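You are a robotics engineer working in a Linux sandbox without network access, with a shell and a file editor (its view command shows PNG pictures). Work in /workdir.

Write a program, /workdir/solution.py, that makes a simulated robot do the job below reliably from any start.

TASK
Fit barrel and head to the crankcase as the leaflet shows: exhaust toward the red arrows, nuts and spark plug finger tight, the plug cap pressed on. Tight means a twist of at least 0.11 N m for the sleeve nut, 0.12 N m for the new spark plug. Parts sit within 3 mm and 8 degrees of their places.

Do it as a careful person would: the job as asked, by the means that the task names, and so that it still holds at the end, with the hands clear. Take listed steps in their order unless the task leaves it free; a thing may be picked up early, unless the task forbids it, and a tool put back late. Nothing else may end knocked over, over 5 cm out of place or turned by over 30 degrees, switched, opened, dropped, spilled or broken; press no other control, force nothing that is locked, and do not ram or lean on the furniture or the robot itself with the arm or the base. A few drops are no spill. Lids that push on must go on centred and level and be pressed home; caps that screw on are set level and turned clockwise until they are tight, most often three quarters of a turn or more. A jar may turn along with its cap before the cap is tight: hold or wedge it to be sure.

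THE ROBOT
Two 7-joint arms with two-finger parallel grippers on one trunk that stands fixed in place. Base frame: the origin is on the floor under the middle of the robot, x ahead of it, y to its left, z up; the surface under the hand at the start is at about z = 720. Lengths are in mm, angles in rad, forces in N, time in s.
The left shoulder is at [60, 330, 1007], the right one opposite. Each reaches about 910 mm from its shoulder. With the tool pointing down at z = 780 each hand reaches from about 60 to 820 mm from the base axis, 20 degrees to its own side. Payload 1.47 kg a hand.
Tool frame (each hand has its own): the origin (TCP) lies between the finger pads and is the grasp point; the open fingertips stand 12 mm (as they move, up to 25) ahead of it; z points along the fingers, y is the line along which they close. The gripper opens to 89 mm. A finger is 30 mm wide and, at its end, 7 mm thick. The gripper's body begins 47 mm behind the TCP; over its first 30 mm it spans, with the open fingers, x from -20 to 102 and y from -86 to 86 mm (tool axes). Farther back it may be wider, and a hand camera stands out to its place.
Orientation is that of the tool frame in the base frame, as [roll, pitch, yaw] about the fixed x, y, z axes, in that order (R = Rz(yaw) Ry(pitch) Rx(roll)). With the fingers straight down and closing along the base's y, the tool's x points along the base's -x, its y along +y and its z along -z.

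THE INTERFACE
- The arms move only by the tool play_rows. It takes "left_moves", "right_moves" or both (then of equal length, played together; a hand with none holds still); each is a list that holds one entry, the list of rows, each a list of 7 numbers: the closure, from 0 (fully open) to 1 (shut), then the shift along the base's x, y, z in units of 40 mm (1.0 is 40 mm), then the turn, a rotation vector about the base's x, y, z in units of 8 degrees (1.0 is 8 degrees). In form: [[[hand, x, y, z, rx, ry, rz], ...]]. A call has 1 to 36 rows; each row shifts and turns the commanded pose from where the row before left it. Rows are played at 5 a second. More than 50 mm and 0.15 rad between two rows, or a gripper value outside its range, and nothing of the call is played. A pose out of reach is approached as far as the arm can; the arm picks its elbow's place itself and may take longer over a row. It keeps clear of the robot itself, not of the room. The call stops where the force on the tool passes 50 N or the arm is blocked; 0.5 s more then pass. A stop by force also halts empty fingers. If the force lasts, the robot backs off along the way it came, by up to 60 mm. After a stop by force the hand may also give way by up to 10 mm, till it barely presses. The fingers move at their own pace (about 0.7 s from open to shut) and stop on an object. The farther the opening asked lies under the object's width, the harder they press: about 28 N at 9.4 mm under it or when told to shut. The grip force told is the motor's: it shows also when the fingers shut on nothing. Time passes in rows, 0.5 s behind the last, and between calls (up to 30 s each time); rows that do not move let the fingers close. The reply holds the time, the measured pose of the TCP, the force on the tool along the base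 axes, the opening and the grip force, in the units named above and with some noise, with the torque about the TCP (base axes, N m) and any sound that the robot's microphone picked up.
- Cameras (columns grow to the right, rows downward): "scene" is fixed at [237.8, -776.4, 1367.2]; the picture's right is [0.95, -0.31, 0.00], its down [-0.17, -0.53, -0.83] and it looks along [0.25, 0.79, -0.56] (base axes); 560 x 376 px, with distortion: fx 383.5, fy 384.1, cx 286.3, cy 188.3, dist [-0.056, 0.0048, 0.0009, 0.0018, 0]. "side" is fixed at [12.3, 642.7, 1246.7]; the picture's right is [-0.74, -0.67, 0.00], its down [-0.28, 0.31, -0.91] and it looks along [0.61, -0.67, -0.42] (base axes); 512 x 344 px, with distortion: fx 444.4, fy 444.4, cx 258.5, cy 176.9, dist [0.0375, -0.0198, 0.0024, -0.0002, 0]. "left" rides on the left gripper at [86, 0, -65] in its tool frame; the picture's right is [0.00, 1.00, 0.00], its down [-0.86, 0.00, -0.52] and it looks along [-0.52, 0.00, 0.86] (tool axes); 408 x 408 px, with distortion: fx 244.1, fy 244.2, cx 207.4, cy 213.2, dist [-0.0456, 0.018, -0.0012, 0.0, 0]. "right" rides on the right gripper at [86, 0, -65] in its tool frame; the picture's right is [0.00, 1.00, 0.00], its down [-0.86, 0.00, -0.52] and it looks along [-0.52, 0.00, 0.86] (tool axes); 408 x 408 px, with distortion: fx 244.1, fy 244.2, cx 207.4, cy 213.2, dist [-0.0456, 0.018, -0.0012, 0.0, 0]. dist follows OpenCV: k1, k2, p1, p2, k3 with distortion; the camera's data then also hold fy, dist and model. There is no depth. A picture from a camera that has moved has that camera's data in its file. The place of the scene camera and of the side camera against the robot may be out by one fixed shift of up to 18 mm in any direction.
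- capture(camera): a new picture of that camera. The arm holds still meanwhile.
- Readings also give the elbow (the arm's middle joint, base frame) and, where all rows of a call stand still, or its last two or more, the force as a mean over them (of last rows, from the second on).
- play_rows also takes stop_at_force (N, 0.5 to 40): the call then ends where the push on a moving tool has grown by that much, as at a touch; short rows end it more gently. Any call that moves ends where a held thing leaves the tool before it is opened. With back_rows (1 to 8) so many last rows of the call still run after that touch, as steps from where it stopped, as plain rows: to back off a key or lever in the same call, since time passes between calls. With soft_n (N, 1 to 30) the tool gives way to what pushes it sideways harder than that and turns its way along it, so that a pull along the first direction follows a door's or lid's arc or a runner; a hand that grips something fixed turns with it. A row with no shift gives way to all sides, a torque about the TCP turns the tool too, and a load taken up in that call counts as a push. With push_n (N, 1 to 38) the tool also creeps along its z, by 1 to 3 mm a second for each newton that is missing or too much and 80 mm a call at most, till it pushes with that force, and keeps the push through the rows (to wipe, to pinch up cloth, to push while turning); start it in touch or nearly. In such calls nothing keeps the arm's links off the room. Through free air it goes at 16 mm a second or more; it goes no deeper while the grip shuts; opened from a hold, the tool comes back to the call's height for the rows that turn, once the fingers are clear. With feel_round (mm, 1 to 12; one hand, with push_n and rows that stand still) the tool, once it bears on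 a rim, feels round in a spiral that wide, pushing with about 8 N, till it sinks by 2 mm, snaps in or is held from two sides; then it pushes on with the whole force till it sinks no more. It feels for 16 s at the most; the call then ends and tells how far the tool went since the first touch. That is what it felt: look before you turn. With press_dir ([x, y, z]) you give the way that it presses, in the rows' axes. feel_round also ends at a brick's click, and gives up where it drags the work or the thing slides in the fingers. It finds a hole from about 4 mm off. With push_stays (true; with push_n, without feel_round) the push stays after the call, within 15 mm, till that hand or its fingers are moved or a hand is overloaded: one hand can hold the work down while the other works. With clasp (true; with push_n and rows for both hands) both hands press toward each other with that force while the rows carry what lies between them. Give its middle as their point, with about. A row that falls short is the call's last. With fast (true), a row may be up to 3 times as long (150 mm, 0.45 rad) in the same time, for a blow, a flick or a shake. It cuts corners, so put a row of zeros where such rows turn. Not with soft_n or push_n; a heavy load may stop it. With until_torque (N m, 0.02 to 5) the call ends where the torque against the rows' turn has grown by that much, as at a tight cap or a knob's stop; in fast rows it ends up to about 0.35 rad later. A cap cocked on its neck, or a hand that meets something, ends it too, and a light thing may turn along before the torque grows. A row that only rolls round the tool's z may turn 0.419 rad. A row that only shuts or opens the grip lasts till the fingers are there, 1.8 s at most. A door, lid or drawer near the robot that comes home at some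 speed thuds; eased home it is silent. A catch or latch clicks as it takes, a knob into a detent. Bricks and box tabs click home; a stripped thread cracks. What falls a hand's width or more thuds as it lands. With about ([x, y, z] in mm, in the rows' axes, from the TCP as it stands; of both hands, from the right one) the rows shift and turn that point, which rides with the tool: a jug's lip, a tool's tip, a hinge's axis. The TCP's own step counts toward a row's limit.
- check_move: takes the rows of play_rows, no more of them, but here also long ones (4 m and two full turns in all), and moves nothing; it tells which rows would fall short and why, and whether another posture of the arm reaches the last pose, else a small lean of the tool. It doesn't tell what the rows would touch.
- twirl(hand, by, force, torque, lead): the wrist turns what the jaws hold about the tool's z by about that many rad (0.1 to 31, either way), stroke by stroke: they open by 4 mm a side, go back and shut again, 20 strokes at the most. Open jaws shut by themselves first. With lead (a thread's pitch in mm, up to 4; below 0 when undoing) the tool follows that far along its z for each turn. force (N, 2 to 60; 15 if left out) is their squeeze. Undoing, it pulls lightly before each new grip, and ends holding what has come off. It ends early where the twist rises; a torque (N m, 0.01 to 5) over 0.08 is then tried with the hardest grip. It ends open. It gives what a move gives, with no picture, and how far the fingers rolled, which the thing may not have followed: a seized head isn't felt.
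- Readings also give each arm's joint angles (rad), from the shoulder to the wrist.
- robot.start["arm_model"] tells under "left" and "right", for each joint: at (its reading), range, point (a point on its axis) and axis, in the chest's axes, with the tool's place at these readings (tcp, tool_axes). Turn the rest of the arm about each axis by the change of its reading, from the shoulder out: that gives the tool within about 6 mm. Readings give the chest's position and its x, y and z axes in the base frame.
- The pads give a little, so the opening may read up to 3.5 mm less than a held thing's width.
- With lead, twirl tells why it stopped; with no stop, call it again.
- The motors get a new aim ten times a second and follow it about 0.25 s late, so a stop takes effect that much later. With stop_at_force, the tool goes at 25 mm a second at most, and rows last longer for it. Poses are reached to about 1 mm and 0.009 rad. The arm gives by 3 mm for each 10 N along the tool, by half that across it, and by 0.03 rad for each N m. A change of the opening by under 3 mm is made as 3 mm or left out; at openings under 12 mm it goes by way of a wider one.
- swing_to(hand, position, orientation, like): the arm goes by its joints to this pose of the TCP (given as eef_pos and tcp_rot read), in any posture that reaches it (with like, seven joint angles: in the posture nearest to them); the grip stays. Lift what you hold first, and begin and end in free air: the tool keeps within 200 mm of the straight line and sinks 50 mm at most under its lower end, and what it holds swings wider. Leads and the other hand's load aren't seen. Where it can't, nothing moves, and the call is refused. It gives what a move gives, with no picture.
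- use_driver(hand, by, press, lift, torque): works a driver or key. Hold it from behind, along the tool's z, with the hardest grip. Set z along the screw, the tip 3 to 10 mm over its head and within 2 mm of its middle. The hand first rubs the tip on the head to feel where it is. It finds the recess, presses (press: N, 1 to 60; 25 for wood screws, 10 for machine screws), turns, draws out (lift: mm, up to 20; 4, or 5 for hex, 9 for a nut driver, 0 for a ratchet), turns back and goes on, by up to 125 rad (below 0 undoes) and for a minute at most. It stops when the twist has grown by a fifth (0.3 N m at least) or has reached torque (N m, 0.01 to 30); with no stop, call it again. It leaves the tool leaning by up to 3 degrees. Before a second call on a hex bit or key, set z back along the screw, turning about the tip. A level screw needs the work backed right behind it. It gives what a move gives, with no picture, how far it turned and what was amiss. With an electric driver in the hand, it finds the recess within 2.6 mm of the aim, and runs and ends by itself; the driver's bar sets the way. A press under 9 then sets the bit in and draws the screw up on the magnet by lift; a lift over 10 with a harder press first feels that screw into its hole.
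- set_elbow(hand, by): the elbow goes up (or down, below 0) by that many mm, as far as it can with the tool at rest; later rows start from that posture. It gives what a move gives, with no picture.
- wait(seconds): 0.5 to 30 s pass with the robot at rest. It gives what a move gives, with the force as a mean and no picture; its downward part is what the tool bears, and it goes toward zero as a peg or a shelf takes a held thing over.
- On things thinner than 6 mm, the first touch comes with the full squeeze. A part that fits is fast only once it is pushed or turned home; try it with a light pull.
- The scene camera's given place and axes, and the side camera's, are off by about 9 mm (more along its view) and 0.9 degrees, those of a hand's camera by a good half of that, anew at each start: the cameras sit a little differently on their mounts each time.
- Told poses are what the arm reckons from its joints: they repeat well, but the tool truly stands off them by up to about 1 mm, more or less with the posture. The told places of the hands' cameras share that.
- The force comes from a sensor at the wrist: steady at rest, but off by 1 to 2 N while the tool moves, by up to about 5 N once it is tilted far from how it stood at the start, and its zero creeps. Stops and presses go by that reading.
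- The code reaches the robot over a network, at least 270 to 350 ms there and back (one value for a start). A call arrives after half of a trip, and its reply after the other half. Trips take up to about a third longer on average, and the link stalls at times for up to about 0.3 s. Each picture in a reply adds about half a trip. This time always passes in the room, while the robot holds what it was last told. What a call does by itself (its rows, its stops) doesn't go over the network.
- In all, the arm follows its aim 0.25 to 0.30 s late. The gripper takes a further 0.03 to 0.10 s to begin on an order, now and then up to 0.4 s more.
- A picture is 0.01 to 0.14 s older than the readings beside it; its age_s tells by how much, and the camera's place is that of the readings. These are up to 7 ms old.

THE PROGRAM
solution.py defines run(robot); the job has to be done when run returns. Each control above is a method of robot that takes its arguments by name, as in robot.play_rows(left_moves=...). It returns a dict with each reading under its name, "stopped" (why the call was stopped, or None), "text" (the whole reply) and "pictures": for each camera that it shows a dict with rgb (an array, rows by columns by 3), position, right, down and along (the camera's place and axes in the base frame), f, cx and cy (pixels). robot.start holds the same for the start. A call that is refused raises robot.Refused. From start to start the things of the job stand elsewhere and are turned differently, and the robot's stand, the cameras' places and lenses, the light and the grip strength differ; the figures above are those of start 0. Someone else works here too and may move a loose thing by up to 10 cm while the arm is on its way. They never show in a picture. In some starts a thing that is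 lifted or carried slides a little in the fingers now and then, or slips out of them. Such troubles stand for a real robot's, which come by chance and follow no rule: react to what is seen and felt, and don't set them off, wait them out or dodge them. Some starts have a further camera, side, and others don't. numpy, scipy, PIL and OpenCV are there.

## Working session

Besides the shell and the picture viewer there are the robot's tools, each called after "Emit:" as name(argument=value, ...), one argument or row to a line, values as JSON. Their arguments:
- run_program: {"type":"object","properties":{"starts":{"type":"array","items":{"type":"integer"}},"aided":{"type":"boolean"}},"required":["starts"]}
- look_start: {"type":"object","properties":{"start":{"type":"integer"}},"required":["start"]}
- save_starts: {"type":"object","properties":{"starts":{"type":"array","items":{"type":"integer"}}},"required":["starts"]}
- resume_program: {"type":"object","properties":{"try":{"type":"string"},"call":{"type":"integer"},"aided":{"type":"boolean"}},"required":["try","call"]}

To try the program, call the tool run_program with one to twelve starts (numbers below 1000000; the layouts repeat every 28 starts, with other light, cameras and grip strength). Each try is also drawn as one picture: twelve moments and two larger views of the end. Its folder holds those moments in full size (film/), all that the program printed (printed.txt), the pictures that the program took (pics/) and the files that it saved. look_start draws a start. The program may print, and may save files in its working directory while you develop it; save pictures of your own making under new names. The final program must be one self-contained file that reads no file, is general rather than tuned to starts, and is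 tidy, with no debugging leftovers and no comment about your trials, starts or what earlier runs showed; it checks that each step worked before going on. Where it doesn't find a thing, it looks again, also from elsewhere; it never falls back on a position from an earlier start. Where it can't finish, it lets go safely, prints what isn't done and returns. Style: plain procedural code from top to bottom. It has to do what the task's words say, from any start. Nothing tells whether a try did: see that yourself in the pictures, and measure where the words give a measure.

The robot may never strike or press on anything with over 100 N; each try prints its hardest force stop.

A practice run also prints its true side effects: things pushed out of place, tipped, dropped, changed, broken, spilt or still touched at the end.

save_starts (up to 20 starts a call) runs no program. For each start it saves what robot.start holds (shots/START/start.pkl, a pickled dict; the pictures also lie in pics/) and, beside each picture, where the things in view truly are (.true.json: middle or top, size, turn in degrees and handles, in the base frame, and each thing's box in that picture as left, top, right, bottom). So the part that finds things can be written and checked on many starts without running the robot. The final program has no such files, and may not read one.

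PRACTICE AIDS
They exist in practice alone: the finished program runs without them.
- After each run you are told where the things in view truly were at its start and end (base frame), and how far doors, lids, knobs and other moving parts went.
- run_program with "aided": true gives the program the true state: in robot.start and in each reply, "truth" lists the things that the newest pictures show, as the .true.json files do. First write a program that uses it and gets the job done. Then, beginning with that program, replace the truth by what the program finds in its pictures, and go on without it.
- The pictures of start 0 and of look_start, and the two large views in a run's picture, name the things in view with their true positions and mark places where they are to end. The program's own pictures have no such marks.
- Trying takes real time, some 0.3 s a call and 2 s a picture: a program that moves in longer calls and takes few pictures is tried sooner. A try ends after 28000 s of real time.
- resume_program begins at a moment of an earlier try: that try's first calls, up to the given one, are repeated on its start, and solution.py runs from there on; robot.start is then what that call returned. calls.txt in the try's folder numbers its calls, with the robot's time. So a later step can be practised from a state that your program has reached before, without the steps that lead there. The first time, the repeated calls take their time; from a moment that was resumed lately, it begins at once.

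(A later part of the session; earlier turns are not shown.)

```bash
cd /workdir; ls -la src dev; wc -l src/*.py dev/*.py; cat src/a_base.py
```

```text
dev:
total 116
drwxr-xr-x 3 agent agent 4096 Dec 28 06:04 .
drwxr-xr-x 8 agent agent 4096 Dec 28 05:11 ..
drwxr-xr-x 2 agent agent 4096 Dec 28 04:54 __pycache__
-rw-r--r-- 1 agent agent 2145 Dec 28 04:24 base.py
-rw-r--r-- 1 agent agent 2365 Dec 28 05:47 dv.py
-rw-r--r-- 1 agent agent 3075 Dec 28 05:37 ex.py
-rw-r--r-- 1 agent agent 4097 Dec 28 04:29 geo.py
-rw-r--r-- 1 agent agent 2212 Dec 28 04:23 kin.py
-rw-r--r-- 1 agent agent 1041 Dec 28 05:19 lay.py
-rw-r--r-- 1 agent agent 7065 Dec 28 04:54 lib.py
-rw-r--r-- 1 agent agent  875 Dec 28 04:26 m1.py
-rw-r--r-- 1 agent agent  918 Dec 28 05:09 m10.py
-rw-r--r-- 1 agent agent 1807 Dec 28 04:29 m2.py
-rw-r--r-- 1 agent agent  946 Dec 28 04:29 m3.py
-rw-r--r-- 1 agent agent 1927 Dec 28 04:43 m4.py
-rw-r--r-- 1 agent agent  373 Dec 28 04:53 m5.py
-rw-r--r-- 1 agent agent 1262 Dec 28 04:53 m6.py
-rw-r--r-- 1 agent agent  840 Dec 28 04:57 m7.py
-rw-r--r-- 1 agent agent 1301 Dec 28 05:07 m8.py
-rw-r--r-- 1 agent agent  464 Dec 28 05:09 m9.py
-rw-r--r-- 1 agent agent  457 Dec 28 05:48 mount0.pkl
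-rw-r--r-- 1 agent agent 1743 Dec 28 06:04 off.py
-rw-r--r-- 1 agent agent  176 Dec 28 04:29 off0_left.npy
-rw-r--r-- 1 agent agent  176 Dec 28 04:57 off0_right.npy
-rw-r--r-- 1 agent agent  816 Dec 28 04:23 show.py
-rw-r--r-- 1 agent agent  672 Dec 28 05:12 t1.py
-rw-r--r-- 1 agent agent  828 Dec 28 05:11 t_ik.py

src:
total 60
drwxr-xr-x 2 agent agent  4096 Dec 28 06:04 .
drwxr-xr-x 8 agent agent  4096 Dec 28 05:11 ..
-rw-r--r-- 1 agent agent 17395 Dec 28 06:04 a_base.py
-rw-r--r-- 1 agent agent 14526 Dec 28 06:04 b_vision.py
-rw-r--r-- 1 agent agent 13912 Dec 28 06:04 c_plan.py
  387 src/a_base.py
  278 src/b_vision.py
  248 src/c_plan.py
   50 dev/base.py
   38 dev/dv.py
   43 dev/ex.py
   84 dev/geo.py
   52 dev/kin.py
   17 dev/lay.py
  134 dev/lib.py
   17 dev/m1.py
   13 dev/m10.py
   32 dev/m2.py
   13 dev/m3.py
   34 dev/m4.py
    7 dev/m5.py
   18 dev/m6.py
   13 dev/m7.py
   21 dev/m8.py
    9 dev/m9.py
   22 dev/off.py
   18 dev/show.py
   10 dev/t1.py
   14 dev/t_ik.py
 1572 total
import cv2
import numpy as np
from scipy.ndimage import map_coordinates
from scipy.optimize import least_squares
from scipy.spatial.transform import Rotation

HANDS = ('left', 'right')
UP = np.array([0., 0., 1.])
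OPEN = 88.8
CAMERA = np.array([86., 0., -65.])

# Heights in the base frame (mm).
BENCH, BOARD, PLATE, DECK, STUD_TOP = 720., 732., 740., 827.6, 938.
BARREL_TOP, HEAD_FOOT = 901., 902.8
STUDS = np.array([(27., 27., 0.), (27., -27., 0.), (-27., 27., 0.), (-27., -27., 0.)])

# What is known of the robot and the room; filled in as the job goes on.
W = {}


class Trouble(Exception):
    """A step did not work out; it may be tried again."""


# ---------------------------------------------------------------- geometry

def turn(axis, degrees):
    return Rotation.from_rotvec(np.multiply.outer(np.radians(degrees), axis)).as_matrix()


def rotvec(R):
    return Rotation.from_matrix(R).as_rotvec()


def unit(v):
    return v / (np.linalg.norm(v, axis=-1, keepdims=True) + 1e-12)


def heading(v):
    return np.degrees(np.arctan2(v[1], v[0]))


def align(a, b):
    """The shortest turn that takes direction a to b."""
    axis = np.cross(a, b)
    return Rotation.from_rotvec(unit(axis) * np.arctan2(np.linalg.norm(axis), a @ b)).as_matrix()


def tool(yaw, tilt=0.):
    """Fingers down, camera on the side that yaw points to; a tilt leans the fingers that way."""
    return turn(UP, yaw) @ turn([0, -1, 0], tilt) @ np.diag([1., -1., -1.])


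def tip(width):
    """How far the fingertips stand ahead of the TCP at this opening."""
    return np.sqrt(55 ** 2 - (width / 2 - 8.935) ** 2) - 29.84


def at(x, y, z):
    """A place given relative to the crankcase (x away from the exhaust side), at height z."""
    centre, R = W['engine']
    return R @ [x, y, 0.] + [centre[0], centre[1], z]


# -------------------------------------------------------------- kinematics

def learn_arms(start):
    chest, axes = np.array(start['chest position']), np.array(start['chest axes']).T
    W['arm'] = {}
    for hand in HANDS:
        model = start['arm_model'][hand]
        axis = unit(np.array(model['axis']) @ axes.T)
        cross = np.cross(np.eye(3), axis[:, None])
        low, high = np.array(model['range']).T
        W['arm'][hand] = dict(at=np.array(model['at']), low=low + 0.03, high=high - 0.03, axis=axis, cross=cross,
                              square=cross @ cross, point=np.array(model['point']) @ axes.T + chest,
                              tcp=axes @ model['tcp'] + chest, R=axes @ np.array(model['tool_axes']).T)


def shoulder(hand):
    return W['arm'][hand]['point'][0]


def forward(hand, q):
    """Tool places and axes, joint places and axes, for rows of joint angles."""
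    arm = W['arm'][hand]
    change = (q - arm['at'])[:, :, None, None]
    turns = np.eye(3) + np.sin(change) * arm['cross'] + (1 - np.cos(change)) * arm['square']
    R, shift = np.tile(np.eye(3), (len(q), 1, 1)), np.zeros((len(q), 3))
    points, axes = np.empty((2, len(q), 7, 3))
    for i in range(7):
        points[:, i], axes[:, i] = R @ arm['point'][i] + shift, R @ arm['axis'][i]
        R = R @ turns[:, i]
        shift = points[:, i] - R @ arm['point'][i]
    return R @ arm['tcp'] + shift, R @ arm['R'], points, axes


def strain(hand, q):
    """How awkward postures are (elbow or wrist rolled, joints near their ends), and the slope of that."""
    arm = W['arm'][hand]
    weight, off = np.array([0, 0, 1., 0, 0.5, 0, 0.02]), q - [0, 0, -0.3, 0, 0, 0, 0]
    over = np.maximum(q - arm['high'] + 0.45, 0) + np.minimum(q - arm['low'] - 0.3, 0)
    return (weight * off ** 2 + 6 * over ** 2).sum(1), weight * off + 6 * over


def inverse(hand, p, R, q=None, steps=12):
    """Joint angles for rows of poses, and how far they fall short: as rows would move from q, else the easiest."""
    arm = W['arm'][hand]
    free = q is None
    if free:
        out = p - shoulder(hand)
        q = np.tile([0, 0.2, -0.3, 1.7, 0, 1.0, 0], (len(p), 1))
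        q[:, 0] = np.arctan2(out[:, 1], out[:, 0]) * arm['axis'][0, 2] + 0.3
        _, seed, _, axes = forward(hand, q)
        twist = seed.transpose(0, 2, 1) @ R
        q[:, 6] = np.arctan2(twist[:, 1, 0] - twist[:, 0, 1], twist[:, 0, 0] + twist[:, 1, 1])
        q[:, 6] *= np.sign(axes[0, 6] @ seed[0, :, 2])
        steps = 36
    q = np.array(np.broadcast_to(q, (len(p), 7)))
    for step in range(steps + 1):
        here, Rh, points, axes = forward(hand, q)
        error = np.c_[p - here, 300 * rotvec(R @ Rh.transpose(0, 2, 1))]
        if step == steps or (not free and np.abs(error).max() < 0.05):
            break
        J = np.concatenate([np.cross(axes, here[:, None] - points), 300 * axes], 2)
        damped = J.transpose(0, 2, 1) @ J + np.eye(6) * (30 + 40 * np.linalg.norm(error, axis=1))[:, None, None]
        pull = -0.3 * strain(hand, q)[1] if free and 4 < step < steps - 8 else 0 * q
        change = pull + (J @ np.linalg.solve(damped, (error - np.einsum('nj,njk->nk', pull, J))[..., None]))[..., 0]
        q = q + change * np.minimum(1, 0.4 / (np.abs(change).max(1, keepdims=True) + 1e-9))
        if free and step < 12:
            q[:, 6] = (q[:, 6] + np.pi) % (2 * np.pi) - np.pi
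        else:
            q = np.clip(q, arm['low'], arm['high'])
    return q, np.linalg.norm(error, axis=1)


def usable(hand, q):
    """Whether postures leave room for small corrections: the elbow not straight, no joint at its end."""
    arm = W['arm'][hand]
    return (q[:, 3] > 0.6) & (q > arm['low'] + 0.06).all(1) & (q < arm['high'] - 0.06).all(1)


# -------------------------------------------------------------- clearances

def block(centre, half_x, half_y, top, bottom=0., corner=0., R=None):
    """An upright box with rounded corners, lined up with the crankcase unless R is given."""
    R = W['engine'][1] if R is None else R
    return [centre[0], centre[1], R[0, 0], R[1, 0], half_x - corner, half_y - corner, corner, bottom, top]


def fixtures():
    """The board and what is fixed on and around it, by name."""
    found = {'bench': block(at(0, 0, 0), 2000, 2000, BENCH),
             'board': block(at(-30, 0, 0), 165, 390, BOARD),
             'plate': block(at(0, 0, 0), 75, 90, PLATE),
             'case': block(at(0, 0, 0), 54, 42, DECK, corner=12),
             'shaft': block(at(0, -6, 0), 12, 74, 792, 760),
             'shelf': block(at(450, 25, 0), 257, 385, 850, 805),
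             'on shelf': block(at(500, 25, 0), 255, 385, 1050, 805),
             'leaflet': block(at(250, 190, 0), 80, 215, 920, 840),
             'leaflet middle': block(at(290, 190, 0), 90, 215, 1020, 840),
             'leaflet top': block(at(330, 190, 0), 85, 215, 1150, 840),
             'left clutter': block(at(100, 800, 0), 300, 290, 930),
             'right clutter': block(at(0, -900, 0), 300, 290, 830),
             'far clutter': block(at(400, -600, 0), 260, 260, 790, corner=70),
             'stand': block([-100, 0], 250, 700, 750, R=np.eye(3)),
             'holder': block(at(-57, -180, 0), 12, 12, 749, corner=12)}
    for k, (x, y) in enumerate([(1, 0), (-1, 0), (0, 1), (0, -1)]):
        found['jig %d' % k] = block(at(81 * x, 96 * y, 0), 5 + 16 * abs(y), 5 + 16 * abs(x), 739)
        found['peg %d' % k] = block(at(70, -160 - 50 * k, 0), 9, 9, 746, corner=9)
    for hand in HANDS:
        found[hand + ' arm base'] = block(shoulder(hand), 70, 70, 1080, corner=70)
    for name, y in (('base gasket', 185), ('head gasket', 300)):
        found['rails of ' + name] = block(at(70, y, 0), 40, 40, 746, corner=10)
    return found


def part_block(part):
    p, R, kind = part['p'], part['R'], KINDS[part['kind']]
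    if 'radius' not in kind:
        (x0, y0, _), (x1, y1, z1) = kind['box']
        return block(p + R @ [(x0 + x1) / 2, 0, 0], (x1 - x0) / 2, (y1 - y0) / 2, p[2] + z1, corner=8, R=R)
    half, radius, rise, run = kind['box'][1][2], kind['radius'], abs(R[2, 2]), np.hypot(*R[:2, 2])
    return block(p, half * run + radius * rise, radius, p[2] + half * rise + radius * run, corner=2,
                 R=turn(UP, heading(R[:, 2])))


def obstacles(without=None):
    """The fixtures, the engine as far as it is built, and the loose parts but for one."""
    loose = [part_block(part) for part in W['loose'] if part is not without]
    return np.array([*W['fixtures'].values(), *W['built'].values(), *loose])


def other_arm(hand, q=None):
    """Blocks round the other arm, as it stands or in posture q."""
    p, _, points, _ = (v[0] for v in forward(other(hand), (joints(other(hand)) if q is None else q)[None]))
    balls = [(p + 95 * UP, 125)] + [(points[4] + share * (points[3] - points[4]), 70) for share in (0, 0.35, 0.7, 1)]
    return np.array([block(middle, r, r, middle[2] + r, middle[2] - r, r, np.eye(3)) for middle, r in balls])


def gaps(balls, radii, blocks):
    """For sets of balls (sets, balls, 3), the gap that each ball leaves to the nearest block."""
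    low, high = balls.min((0, 1)) - radii.max() - 40, balls.max((0, 1)) + radii.max() + 40
    least = np.full(balls.shape[:2], 40. + radii.max(), np.float32)
    x, y, z = np.moveaxis(balls.astype(np.float32), 2, 0)
    for cx, cy, cos, sin, hx, hy, corner, bottom, top in blocks.astype(np.float32):
        size = np.array([abs(cos) * hx + abs(sin) * hy, abs(sin) * hx + abs(cos) * hy]) + corner
        if top < low[2] or np.any([cx, cy] + size < low[:2]) or np.any([cx, cy] - size > high[:2]):
            continue
        a = np.abs((x - cx) * cos + (y - cy) * sin) - hx
        b = np.abs((y - cy) * cos - (x - cx) * sin) - hy
        side = np.hypot(np.maximum(a, 0), np.maximum(b, 0)) + np.minimum(np.maximum(a, b), 0) - corner
        over = np.maximum(z - top, bottom - z)
        least = np.minimum(least, np.hypot(np.maximum(side, 0), np.maximum(over, 0))
                           + np.minimum(np.maximum(side, over), 0))
    return least - radii


def hand_balls(width):
    """Balls (x, y, z, radius; tool frame) that cover the gripper; all but the fingers' include a margin."""
    half, end, swing = width / 2, tip(width), 0.85 * (1 - width / OPEN)
    balls = [(x, half + y, end - z, 0) for x in (-15, -7.5, 0, 7.5, 15)
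             for y, z in ((0, 0), (7, 0), (7, 7), (12, 14), (12, 24), (12, 36), (0, 12))]
    root = np.array([half + 9, end - 46])
    bend = [28 + 52 * np.cos(swing) - 23 * np.sin(swing), -92 + 52 * np.sin(swing) + 23 * np.cos(swing)]
    balls += [(0, *(root + t * (bend - root)), r) for t, r in ((0, 15), (0.5, 13), (1, 13))]
    balls += [(0, 34, -70, 28), (0, 26, -100, 35), (0, 16, -135, 41), (0, 48, -54, 11), (-46, 12, -90, 16),
              (-46, 12, -114, 16), (14, 22, -55, 13), (-14, 22, -55, 13)]
    balls += [(x, -y, z, r) for x, y, z, r in balls]
    balls += [(0, 0, -70, 28), (94, 0, -83, 29), (62, 0, -108, 14), (0, 0, -175, 48), (0, 0, -215, 48),
              (0, 0, -255, 50)]
    return np.array(balls, float)


def load_balls(hand):
    """Balls (tool frame) over the faces of what the hand holds."""
    held = W['held']
    if not held or held['hand'] != hand:
        return np.zeros((0, 4))
    grid = np.meshgrid(*[np.linspace(a, b, int((b - a) / 24) + 2) for a, b in zip(*KINDS[held['kind']]['box'])])
    points = np.stack(grid, -1).reshape(-1, 3) @ held['R'].T + held['p']
    return np.c_[points, np.zeros(len(points))]


def hand_gap(p, R, balls, blocks):
    return gaps(p[:, None] + balls[:, :3] @ R.transpose(0, 2, 1), balls[:, 3], blocks).min(1)


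def arm_gap(hand, q, blocks):
    points = forward(hand, q)[2]
    share = np.linspace(0, 1, 5)[:, None]
    balls = points[:, None, 4] * (1 - share) + points[:, None, 3] * share
    return gaps(balls, np.array([68., 60, 60, 62, 70]), blocks).min(1)


# ------------------------------------------------------------------ moving

def other(hand):
    return HANDS[hand == HANDS[0]]


def pose(hand):
    now = W['now']
    return np.array(now[hand + '_eef_pos'], float), Rotation.from_euler('xyz', now[hand + '_tcp_rot']).as_matrix()


def joints(hand):
    return np.array(W['now'][hand + '_joint angles'], float)


def opening(hand):
    return W['now'][hand + '_gripper_width']


def call(name, **arguments):
    try:
        W['now'] = getattr(W['robot'], name)(**arguments)
    except W['robot'].Refused as refusal:
        raise Trouble('%s was refused: %s' % (name, refusal))
    return W['now']['stopped']


def play(hand, steps, **options):
    """Plays steps of (shift in mm, rotation vector in rad); returns why they were stopped, if so."""
    closure = float(np.clip(1 - W['asked'][hand] / OPEN, 0, 1))
    rows = [[closure, *map(float, np.divide(d, 40)), *map(float, np.degrees(v) / 8)] for d, v in steps]
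    for first in range(0, len(rows), 36):
        if call('play_rows', **{hand + '_moves': [rows[first:first + 36]]}, **options):
            break
    return W['now']['stopped']


def jaws(hand, width):
    W['asked'][hand] = width
    play(hand, [(np.zeros(3), np.zeros(3))] * 2)


def move(hand, p, R=None, step=30., **options):
    """A straight move; returns why it was stopped, if so."""
    here, Rh = pose(hand)
    d, v = p - here, np.zeros(3) if R is None else rotvec(R @ Rh.T)
    n = int(max(1, np.ceil(np.linalg.norm(d) / step), np.ceil(np.linalg.norm(v) / 0.12)))
    return play(hand, [(d / n, v / n)] * n, **options)


def shift(hand, d, **options):
    return move(hand, pose(hand)[0] + d, **options)


def must_move(hand, p, R=None, **options):
    stopped = move(hand, p, R, **options)
    if stopped or np.linalg.norm(pose(hand)[0] - p) > 8:
        raise Trouble('the %s hand did not get where it was sent (%s)' % (hand, stopped))


def settle(hand, point, place, R, within=0.4):
    """Brings a point of the tool frame to a place as exactly as the joints' steps allow."""
    for attempt in range(14):
        p, Rh = pose(hand)
        error = place - p - Rh @ point
        angle = rotvec(R @ Rh.T)
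        if np.hypot(*error[:2]) < within * (1 + attempt / 14) and abs(error[2]) < 0.7 and np.abs(angle).max() < 0.006:
            return
        if attempt == 0:
            must_move(hand, place - R @ point, R, step=15)
        else:
            dither = W['dice'].normal(0, 0.001, 3)
            must_move(hand, p + 0.7 * error, Rotation.from_rotvec(0.6 * angle + dither).as_matrix() @ Rh)


def swing(hand, q, p=None, R=None, splits=2):
    """A joint move to posture q; a wide one is made in parts, so that it keeps to the way that was checked."""
    way, axes = forward(hand, np.linspace(joints(hand), q, 9))[:2]
    goal, Rg = (way[-1], axes[-1]) if p is None else (p, R)
    wide = (np.linalg.norm(way - np.linspace(way[0], way[-1], 9), axis=1).max() > 140
            or way[:, 2].min() < min(way[0, 2], way[-1, 2]) - 30)
    if not (wide and splits):
        try:
            stopped = call('swing_to', hand=hand, position=goal.tolist(), like=q.tolist(),
                           orientation=Rotation.from_matrix(Rg).as_euler('xyz').tolist())
        except Trouble:
            if not splits:
                raise
        else:
            if stopped or np.linalg.norm(pose(hand)[0] - goal) > (25 if p is None else 8):
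                raise Trouble('the %s arm did not get where it was sent (%s)' % (hand, stopped))
            return
    swing(hand, (joints(hand) + q) / 2, splits=splits - 1)
    swing(hand, q, p, R, splits - 1)


def path_gap(hand, path, balls, blocks):
    """The least gap to spare along postures joined by joint moves; near the two ends a smaller one will do."""
    q = np.vstack([np.linspace(a, b, int(np.abs(b - a).max() / 0.03) + 2) for a, b in zip(path, path[1:])])
    p, R = forward(hand, q)[:2]
    gap = np.c_[gaps(p[:, None] + balls[:, :3] @ R.transpose(0, 2, 1), balls[:, 3], blocks), arm_gap(hand, q, blocks)]
    way = np.r_[0, np.cumsum(np.abs(np.diff(q, axis=0)).max(1))][:, None]
    wanted = np.minimum(18, np.minimum(gap[0].min() - 2 + 40 * way, gap[-1].min() - 2 + 40 * (way[-1] - way)))
    return (gap - wanted).min()


def travel(hand, q, p=None, R=None):
    """Takes the arm to posture q (that of pose p, R), over whatever is in between."""
    start, blocks = joints(hand), np.vstack([obstacles(), other_arm(hand)])
    balls = np.vstack([hand_balls(max(opening(hand), 12)), load_balls(hand)])
    postures = np.array([start, (start + q) / 2, q])
    ends, Rs = forward(hand, postures)[:2]
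    inward = unit((shoulder(hand) - ends) * [1, 1, 0])
    detours = [(50, 0, 0), (110, 20, 0), (180, 50, 0), (250, 90, 0), (100, 120, 0), (250, 200, 0), (330, 150, 0)]
    detours += list(W['dice'].uniform([20, -40, -150], [330, 220, 150], (25, 3)))
    if path_gap(hand, [start, q], balls, blocks) >= 0:
        return swing(hand, q, p, R)
    for height, back, aside in detours:
        raised = ends + back * inward + aside * np.cross(inward, UP)
        raised[:, 2] = np.maximum(ends[:, 2], np.minimum(ends[:, 2] + height, 1130))
        a, b, c = inverse(hand, raised, Rs, postures, 20)[0]
        for vias in ([b], [a], [c], [a, c], [a, b, c], [a, W['home'][hand], c]):
            if usable(hand, np.array(vias)).all() and path_gap(hand, [start, *vias, q], balls, blocks) >= 0:
                for via in vias:
                    swing(hand, via)
                return swing(hand, q, p, R)
    raise Trouble('no free way for the %s arm' % hand)


def park(hand):
    if np.abs(joints(hand) - W['home'][hand]).max() > 0.25:
        travel(hand, W['home'][hand])
```

```bash
cd /workdir; cat src/b_vision.py
```

```text
# ---------------------------------------------------------------- pictures

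def as_view(picture, hand=None):
    """A picture with its camera's place and axes; a hand's camera is placed by its measured mount."""
    u, _, v = np.linalg.svd(np.array([picture['right'], picture['down'], picture['along']], float).T)
    view = dict(rgb=picture['rgb'].astype(np.float32), place=np.array(picture['position'], float), axes=u @ v,
                K=np.array([[picture['f'], 0, picture['cx']], [0, picture.get('fy', picture['f']), picture['cy']],
                            [0, 0, 1]]), dist=np.array(picture.get('dist', [0] * 5), float), hand=hand)
    view['hidden'] = np.zeros(view['rgb'].shape[:2], np.uint8)
    if hand:
        view['tool'], view['width'] = pose(hand), opening(hand)
        if hand in W['mount']:
            mount(view, *W['mount'][hand])
        hide_fingers(view)
    return view


def mount(view, place, axes):
    p, R = view['tool']
    view['place'], view['axes'] = p + R @ place, R @ axes


def hide_fingers(view):
    p, R = view['tool']
    half, end = view['width'] / 2, tip(view['width'])
    view['hidden'][:] = 0
    for side in (1, -1):
        for corners in (((0, 1), (7, 1), (0, 18), (7, 18)), ((0, 15), (12, 15), (0, 50), (12, 50)),
                        ((0, 42), (17, 42), (0, 70), (50, 70))):
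            points = np.array([(x, side * (half + y), end - z) for x in (-15.5, 15.5) for y, z in corners])
            hull = cv2.convexHull(np.round(project(view, points @ R.T + p)).astype(np.int32))
            cv2.fillConvexPoly(view['hidden'], hull, 1)
    view['hidden'] = cv2.dilate(view['hidden'], np.ones((5, 5), np.uint8))


def look(camera):
    return as_view(W['robot'].capture(camera=camera)['pictures'][camera], camera if camera in HANDS else None)


def project(view, points):
    local = (points - view['place']) @ view['axes']
    x, y = np.moveaxis(local[..., :2] / np.maximum(local[..., 2:], 5), -1, 0)
    k1, k2, p1, p2, k3 = view['dist']
    r2 = np.minimum(x * x + y * y, 3)
    scale, K = 1 + r2 * (k1 + r2 * (k2 + r2 * k3)), view['K']
    return np.stack([K[0, 0] * (x * scale + 2 * p1 * x * y + p2 * (r2 + 2 * x * x)) + K[0, 2],
                     K[1, 1] * (y * scale + p1 * (r2 + 2 * y * y) + 2 * p2 * x * y) + K[1, 2]], -1)


def on_level(view, pixels, z):
    """Where the rays through these pixels meet the height z."""
    flat = cv2.undistortPoints(np.reshape(pixels, (-1, 1, 2)).astype(float), view['K'], view['dist'])[:, 0]
    rays = np.c_[flat, np.ones(len(flat))] @ view['axes'].T
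    return view['place'] + rays * ((z - view['place'][2]) / np.minimum(rays[:, 2], -1e-3))[:, None]


def in_sight(view, pixels):
    rows, columns = view['hidden'].shape
    u, v = np.moveaxis(np.round(pixels).astype(int), -1, 0)
    return ((u > 2) & (v > 2) & (u < columns - 3) & (v < rows - 3)
            & (view['hidden'][v.clip(0, rows - 1), u.clip(0, columns - 1)] == 0))


def sample(image, pixels):
    return map_coordinates(image, [pixels[..., 1], pixels[..., 0]], order=1, mode='nearest')


def channel(view, kind):
    """An image in which things of one kind are bright; the board's wood, lit or shaded, is about nil."""
    if kind not in view:
        r, g, b = np.moveaxis(view['rgb'] / W['wood'].get(view['hand'], WOOD), 2, 0)
        view[kind] = {'light': lambda: 12 * np.sqrt(view['rgb'].mean(2)), 'dark': lambda: -channel(view, 'light'),
                      'any': lambda: channel(view, 'light'),
                      'brass': lambda: (r + g) / 2 - b, 'red': lambda: r - g, 'green': lambda: g - r,
                      'orange': lambda: r - (g + b) / 2, 'steel': lambda: b - r}[kind]()
    return view[kind]


WOOD = np.array([1.22, 1.03, 0.75], np.float32)


# ------------------------------------------------------------------ shapes
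# A flat shape is rows of (point, outward direction) along level edges; a solid one is a list of convex pieces.

def line(a, b, out, count):
    share = (np.arange(count)[:, None] + 0.5) / count
    return np.c_[np.array(a) * (1 - share) + np.array(b) * share, np.tile(out, (count, 1))]


def ring(radius, z=0., count=24, middle=(0, 0, 0)):
    """A disc's edge, or with a negative radius a hole's."""
    out = turn(UP, (np.arange(count) + 0.5) * 360 / count)[:, :, 0]
    return np.c_[out * abs(radius) + middle + z * UP, out * np.sign(radius)]


def rectangle(half_x, half_y, corner, z=0., count=10):
    edges = []
    for k, (a, b) in enumerate([(half_x, half_y), (half_y, half_x)] * 2):
        side = line([a, corner - b + 1, z], [a, b - corner - 1, z], [1, 0, 0], count)
        if corner:
            side = np.vstack([side, ring(corner, z, 12, (a - corner, b - corner, 0))[:3]])
        edges.append((side.reshape(-1, 3) @ turn(UP, 90 * k).T).reshape(-1, 6))
    return np.vstack(edges)


def stud_holes(z=0.):
    return np.vstack([ring(-4.3, z, 12, stud) for stud in STUDS])


def fin(start, end, y, z):
    count = max(2, int((end - start) / 5))
    ends = [[x, y, z, out, 0, 0] for x, out in ((start, -1), (end, 1)) if abs(x) != 22] * 2
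    return np.vstack([line([start + 1, y + 1.2 * s, z], [end - 1, y + 1.2 * s, z], [0, s, 0], count)
                      for s in (1, -1)] + [ends])


def prism(profile, sides=20):
    """The convex body with these (radius, height) along its z."""
    out = turn(UP, np.arange(sides) * 360 / sides)[:, :, 0]
    return np.vstack([out * radius + z * UP for radius, z in profile])


def edge_points(view, shape, p, R):
    """Points of a shape's outline in its own frame, and the outward direction of each in the picture."""
    if not isinstance(shape, list):
        points, out = shape[:, :3] @ R.T + p, shape[:, 3:6] @ R.T
        pixels = project(view, points)
        along = shape[:, 6:] if shape.shape[1] > 6 else np.cross(shape[:, 3:6], UP)
        normal = unit(project(view, points + 0.2 * along @ R.T) - pixels)[:, ::-1] * [1, -1]
        return shape[:, :3], normal * np.sign(((project(view, points + 0.2 * out) - pixels) * normal).sum(1))[:, None]
    corners = [project(view, piece @ R.T + p).astype(np.float32) for piece in shape]
    hulls = [cv2.convexHull(c, returnPoints=False)[:, 0] for c in corners]
    points, normals = [], []
    for k, (piece, pixels, hull) in enumerate(zip(shape, corners, hulls)):
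        loop = np.r_[hull, hull[0]]
        sides = np.diff(pixels[loop], axis=0)
        way = np.r_[0, np.cumsum(np.linalg.norm(sides, axis=1))]
        marks = np.arange(0.5, way[-1], max(2., way[-1] / 90))
        side = np.searchsorted(way, marks) - 1
        share = ((marks - way[side]) / (way[side + 1] - way[side]))[:, None]
        spots = pixels[loop[side]] + share * sides[side]
        keep = [all(cv2.pointPolygonTest(corners[j][hulls[j]], tuple(map(float, spot)), True) < -1
                    for j in range(len(shape)) if j != k) for spot in spots]
        points.append((piece[loop[side]] * (1 - share) + piece[loop[side + 1]] * share)[keep])
        normals.append((unit(sides[side])[:, ::-1] * [1, -1])[keep])
    return np.vstack(points), np.vstack(normals)


def find_edges(view, kind, pixels, normals, span):
    """The steepest fall of a channel (of 'any': fall or rise) along each normal, and its strength."""
    steps = np.arange(-span - 1, span + 1.01, 0.25)
    track = pixels[:, None] + steps[:, None] * normals[:, None]
    across = (normals[:, ::-1] * [1, -1])[:, None]
    values = sum(sample(channel(view, kind), track + k * across) for k in (-0.8, 0, 0.8)) / 3
    fall = (values[:, :-6] - values[:, 6:]) * in_sight(view, track[:, 3:-3])
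    fall = np.abs(fall) if kind == 'any' else fall
    best = fall[:, 1:-1].argmax(1) + 1
    strength = fall[np.arange(len(best)), best]
    weight = np.maximum(fall - 0.5 * strength[:, None], 0) * (np.abs(np.arange(fall.shape[1]) - best[:, None]) <= 6)
    found = pixels + normals * ((weight * steps[3:-3]).sum(1) / (weight.sum(1) + 1e-9))[:, None]
    clean = (best > 1) & (best < fall.shape[1] - 2) & in_sight(view, found - normals) & in_sight(view, found + normals)
    return found, strength * clean


def match(view, shape, kind, p, R, span):
    """Pairs points of the shape with edges in the picture; also tells how many were in sight."""
    points, normals = edge_points(view, shape, p, R)
    pixels = project(view, points @ R.T + p)
    seen = in_sight(view, pixels)
    if seen.sum() < 4:
        return points[:0], normals[:0], pixels[:0], 0
    found, strength = find_edges(view, kind, pixels[seen], normals[seen], span)
    good = strength > max(0.25 * np.percentile(strength, 70), 1.5)
    return points[seen][good], normals[seen][good], found[good], seen.sum()


LEVEL = (20, 20, 0, 0, 0, 20)
FREE = (20, 20, 20, 20, 20, 20)


def fit(views, shape, kind, p, R, doubt=LEVEL, spans=(8, 5, 3, 2), basis=np.eye(3)):
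    """Fits a shape's pose to pictures. doubt: how far (mm, degrees, in the basis) the guess may be out.

    Returns the place, the axes and the share of the outline in sight that lies on edges."""
    free = np.flatnonzero(doubt)
    doubt, x = np.array(doubt, float)[free], np.zeros(len(free))

    def moved(x):
        full = np.zeros(6)
        full[free] = x
        return p + basis @ full[:3], Rotation.from_rotvec(basis @ np.radians(full[3:])).as_matrix() @ R

    def misses(x):
        place, axes = moved(x)
        return np.concatenate([((project(view, points @ axes.T + place) - found) * normals).sum(1)
                               for view, (points, normals, found, _) in zip(views, pairs)])

    for span in spans:
        pairs = [match(view, shape, kind, *moved(x), span) for view in views]
        if sum(len(pair[0]) for pair in pairs) < 8:
            return (*moved(x), 0.)
        for _ in range(4):
            miss = misses(x)
            J = np.array([misses(x + 0.02 * step) - miss for step in np.eye(len(x))]).T / 0.02
            weight = 1 / (1 + (miss / max(span / 5, 0.4)) ** 2)
            x = x - np.linalg.solve(J.T * weight @ J + np.diag(1 / doubt ** 2), J.T * weight @ miss + x / doubt ** 2)
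    return (*moved(x), (np.abs(misses(x)) < 0.7).sum() / max(sum(pair[3] for pair in pairs), 12))


BARREL = np.vstack([rectangle(44.9, 44.9, 16), ring(-23.4, count=40), stud_holes()])
BOSS = np.vstack([ring(13.7, 37.2, 40), ring(-7.15, 37.2, 30)])
HEAD = np.vstack([BOSS] + [fin(*sorted((s * 22, s * 43.7)), y, 27.6) for s in (1, -1) for y in (0, 7.96, -7.96)]
                 + [fin(a, b, s * y, z) for s in (1, -1) for a, b, y, z in (
                     (-19.8, 19.8, 15.9, 27.6), (34, 43.7, 15.9, 27.6), (-43.7, -34, 15.9, 27.6),
                     (-14.2, 14.2, 23.8, 27.6), (-15.2, 15.2, 32.8, 24.4), (-38, 38, 40.85, 24.4))])
WASHER = np.vstack([ring(8.4), ring(-4.4, count=16)])
NUT = [prism([(8.05, -17), (8.05, 17)], 6)]
PLUG = [prism([(5.2, -33.5), (5.3, -21.8)]), prism([(9.2, -21.8), (9.2, -14.8)]),
        prism([(12.1, -14.8), (12.1, -4.8)], 6), prism([(5.7, -4.8), (5.4, 24), (3.5, 26.3)]),
        prism([(2.4, 26), (2.4, 33.5)])]
CAP = [prism([(10, -26), (10, 17), (6.5, 21)])]


def gasket(half, corner, bore):
    return np.vstack([rectangle(half, half, corner), ring(-bore, count=40), stud_holes()])


def rod(radius, half):
    return (-radius, -radius, -half), (radius, radius, half)


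# Each kind of part: its outline, the channel that shows it, its box, its width in the fingers, and the height of its
# origin when it rests on a top (rest), first meets what it slides onto (entry), is let go there (low) and is home.
KINDS = {
    'base gasket': dict(shape=gasket(40, 12, 27.3), colour='green', box=((-40, -40, -1.5), (40, 40, 0)), width=80,
                        rest=1.5, entry=939.5, low=897, home=829.1),
    'barrel': dict(shape=BARREL, colour='light', box=((-70, -45, -83), (45, 45, 0)), width=27,
                   rest=83, entry=1010, low=BARREL_TOP, home=BARREL_TOP),
    'head gasket': dict(shape=gasket(38, 11, 23.8), colour='orange', box=((-38, -38, -1.5), (38, 38, 0)), width=76,
                        rest=1.5, entry=939.5, low=913.5, home=HEAD_FOOT),
    'head': dict(shape=HEAD, colour='light', box=((-45, -45, 0), (45, 45, 37.2)), width=85,
                 rest=0, entry=STUD_TOP, low=HEAD_FOOT, home=HEAD_FOOT),
    'washer': dict(shape=WASHER, colour='steel', box=((-8.4, -8.4, -1.6), (8.4, 8.4, 0)), width=16.8,
                   rest=1.6, entry=939.6, low=935.5, home=918.1),
    'nut': dict(shape=NUT, colour='brass', box=rod(8, 17), width=16, radius=8, hold=10,
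                rest=7, entry=955, low=947.5, home=935.4),
    'plug': dict(shape=PLUG, colour='steel', box=rod(12, 33.5), width=11.2, radius=12, hold=17,
                 rest=10.5, entry=973.5, low=966, home=961.8),
    'cap': dict(shape=CAP, colour='red', box=rod(10, 26), width=20, radius=10, hold=8,
                rest=10, entry=1021.3, low=992, home=986)}


def finger_edges(width):
    """The straight edges that the two fingers show to the hand's camera, in the tool frame."""
    half, end, edges = width / 2, tip(width), []
    for side in ([1, 1, 1], [1, -1, 1]):
        for a, b, out, count in (((10, 0.11, -2.14), (-8, 0.11, -2.14), (0, -1, 0), 12),
                                 ((-14.93, 0.13, -8), (-14.93, 0.13, -27), (0, -1, 0), 12),
                                 ((15.61, 6.8, -7), (15.61, 6.8, -16), (0, 1, 0), 10),
                                 ((14.76, 3, -2.44), (14.76, 6, -2.44), (0, 0, 1), 8),
                                 ((7.62, 13.75, -20), (7.62, 13.75, -35), (0, 1, 0), 10)):
            a, b = (np.add(point, [0, half, end]) * side for point in (a, b))
            edges.append(np.c_[line(a, b, np.multiply(out, side), count), np.tile(unit(b - a), (count, 1))])
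    return np.vstack(edges)


def mount_from_fingers(view):
    """The camera's place and axes in the tool frame, from where it sees the fingers, and how well they fit."""
    p, R = view['tool']
    own = dict(view, place=R.T @ (view['place'] - p), axes=R.T @ view['axes'], hidden=0 * view['hidden'])
    shape, ray = finger_edges(view['width']), unit(15 * UP - own['place'])
    guesses = [fit([own], shape, 'dark', far * ray + high * np.cross(ray, [0, 1, 0]) + [0, side, 0], np.eye(3),
                   (8, 8, 8, 0, 0, 0), (9, 6, 3)) for far in (-14, -5, 5, 14) for high in (-5, 0, 5) for side in (-4, 4)]
    best = max(guesses, key=lambda guess: guess[2])[0]
    shifted, turned, score = fit([own], shape, 'dark', best, np.eye(3), (8, 8, 8, 1.5, 1.5, 1.5), (4, 2, 2))
    return turned.T @ (own['place'] - shifted), turned.T @ own['axes'], score
```

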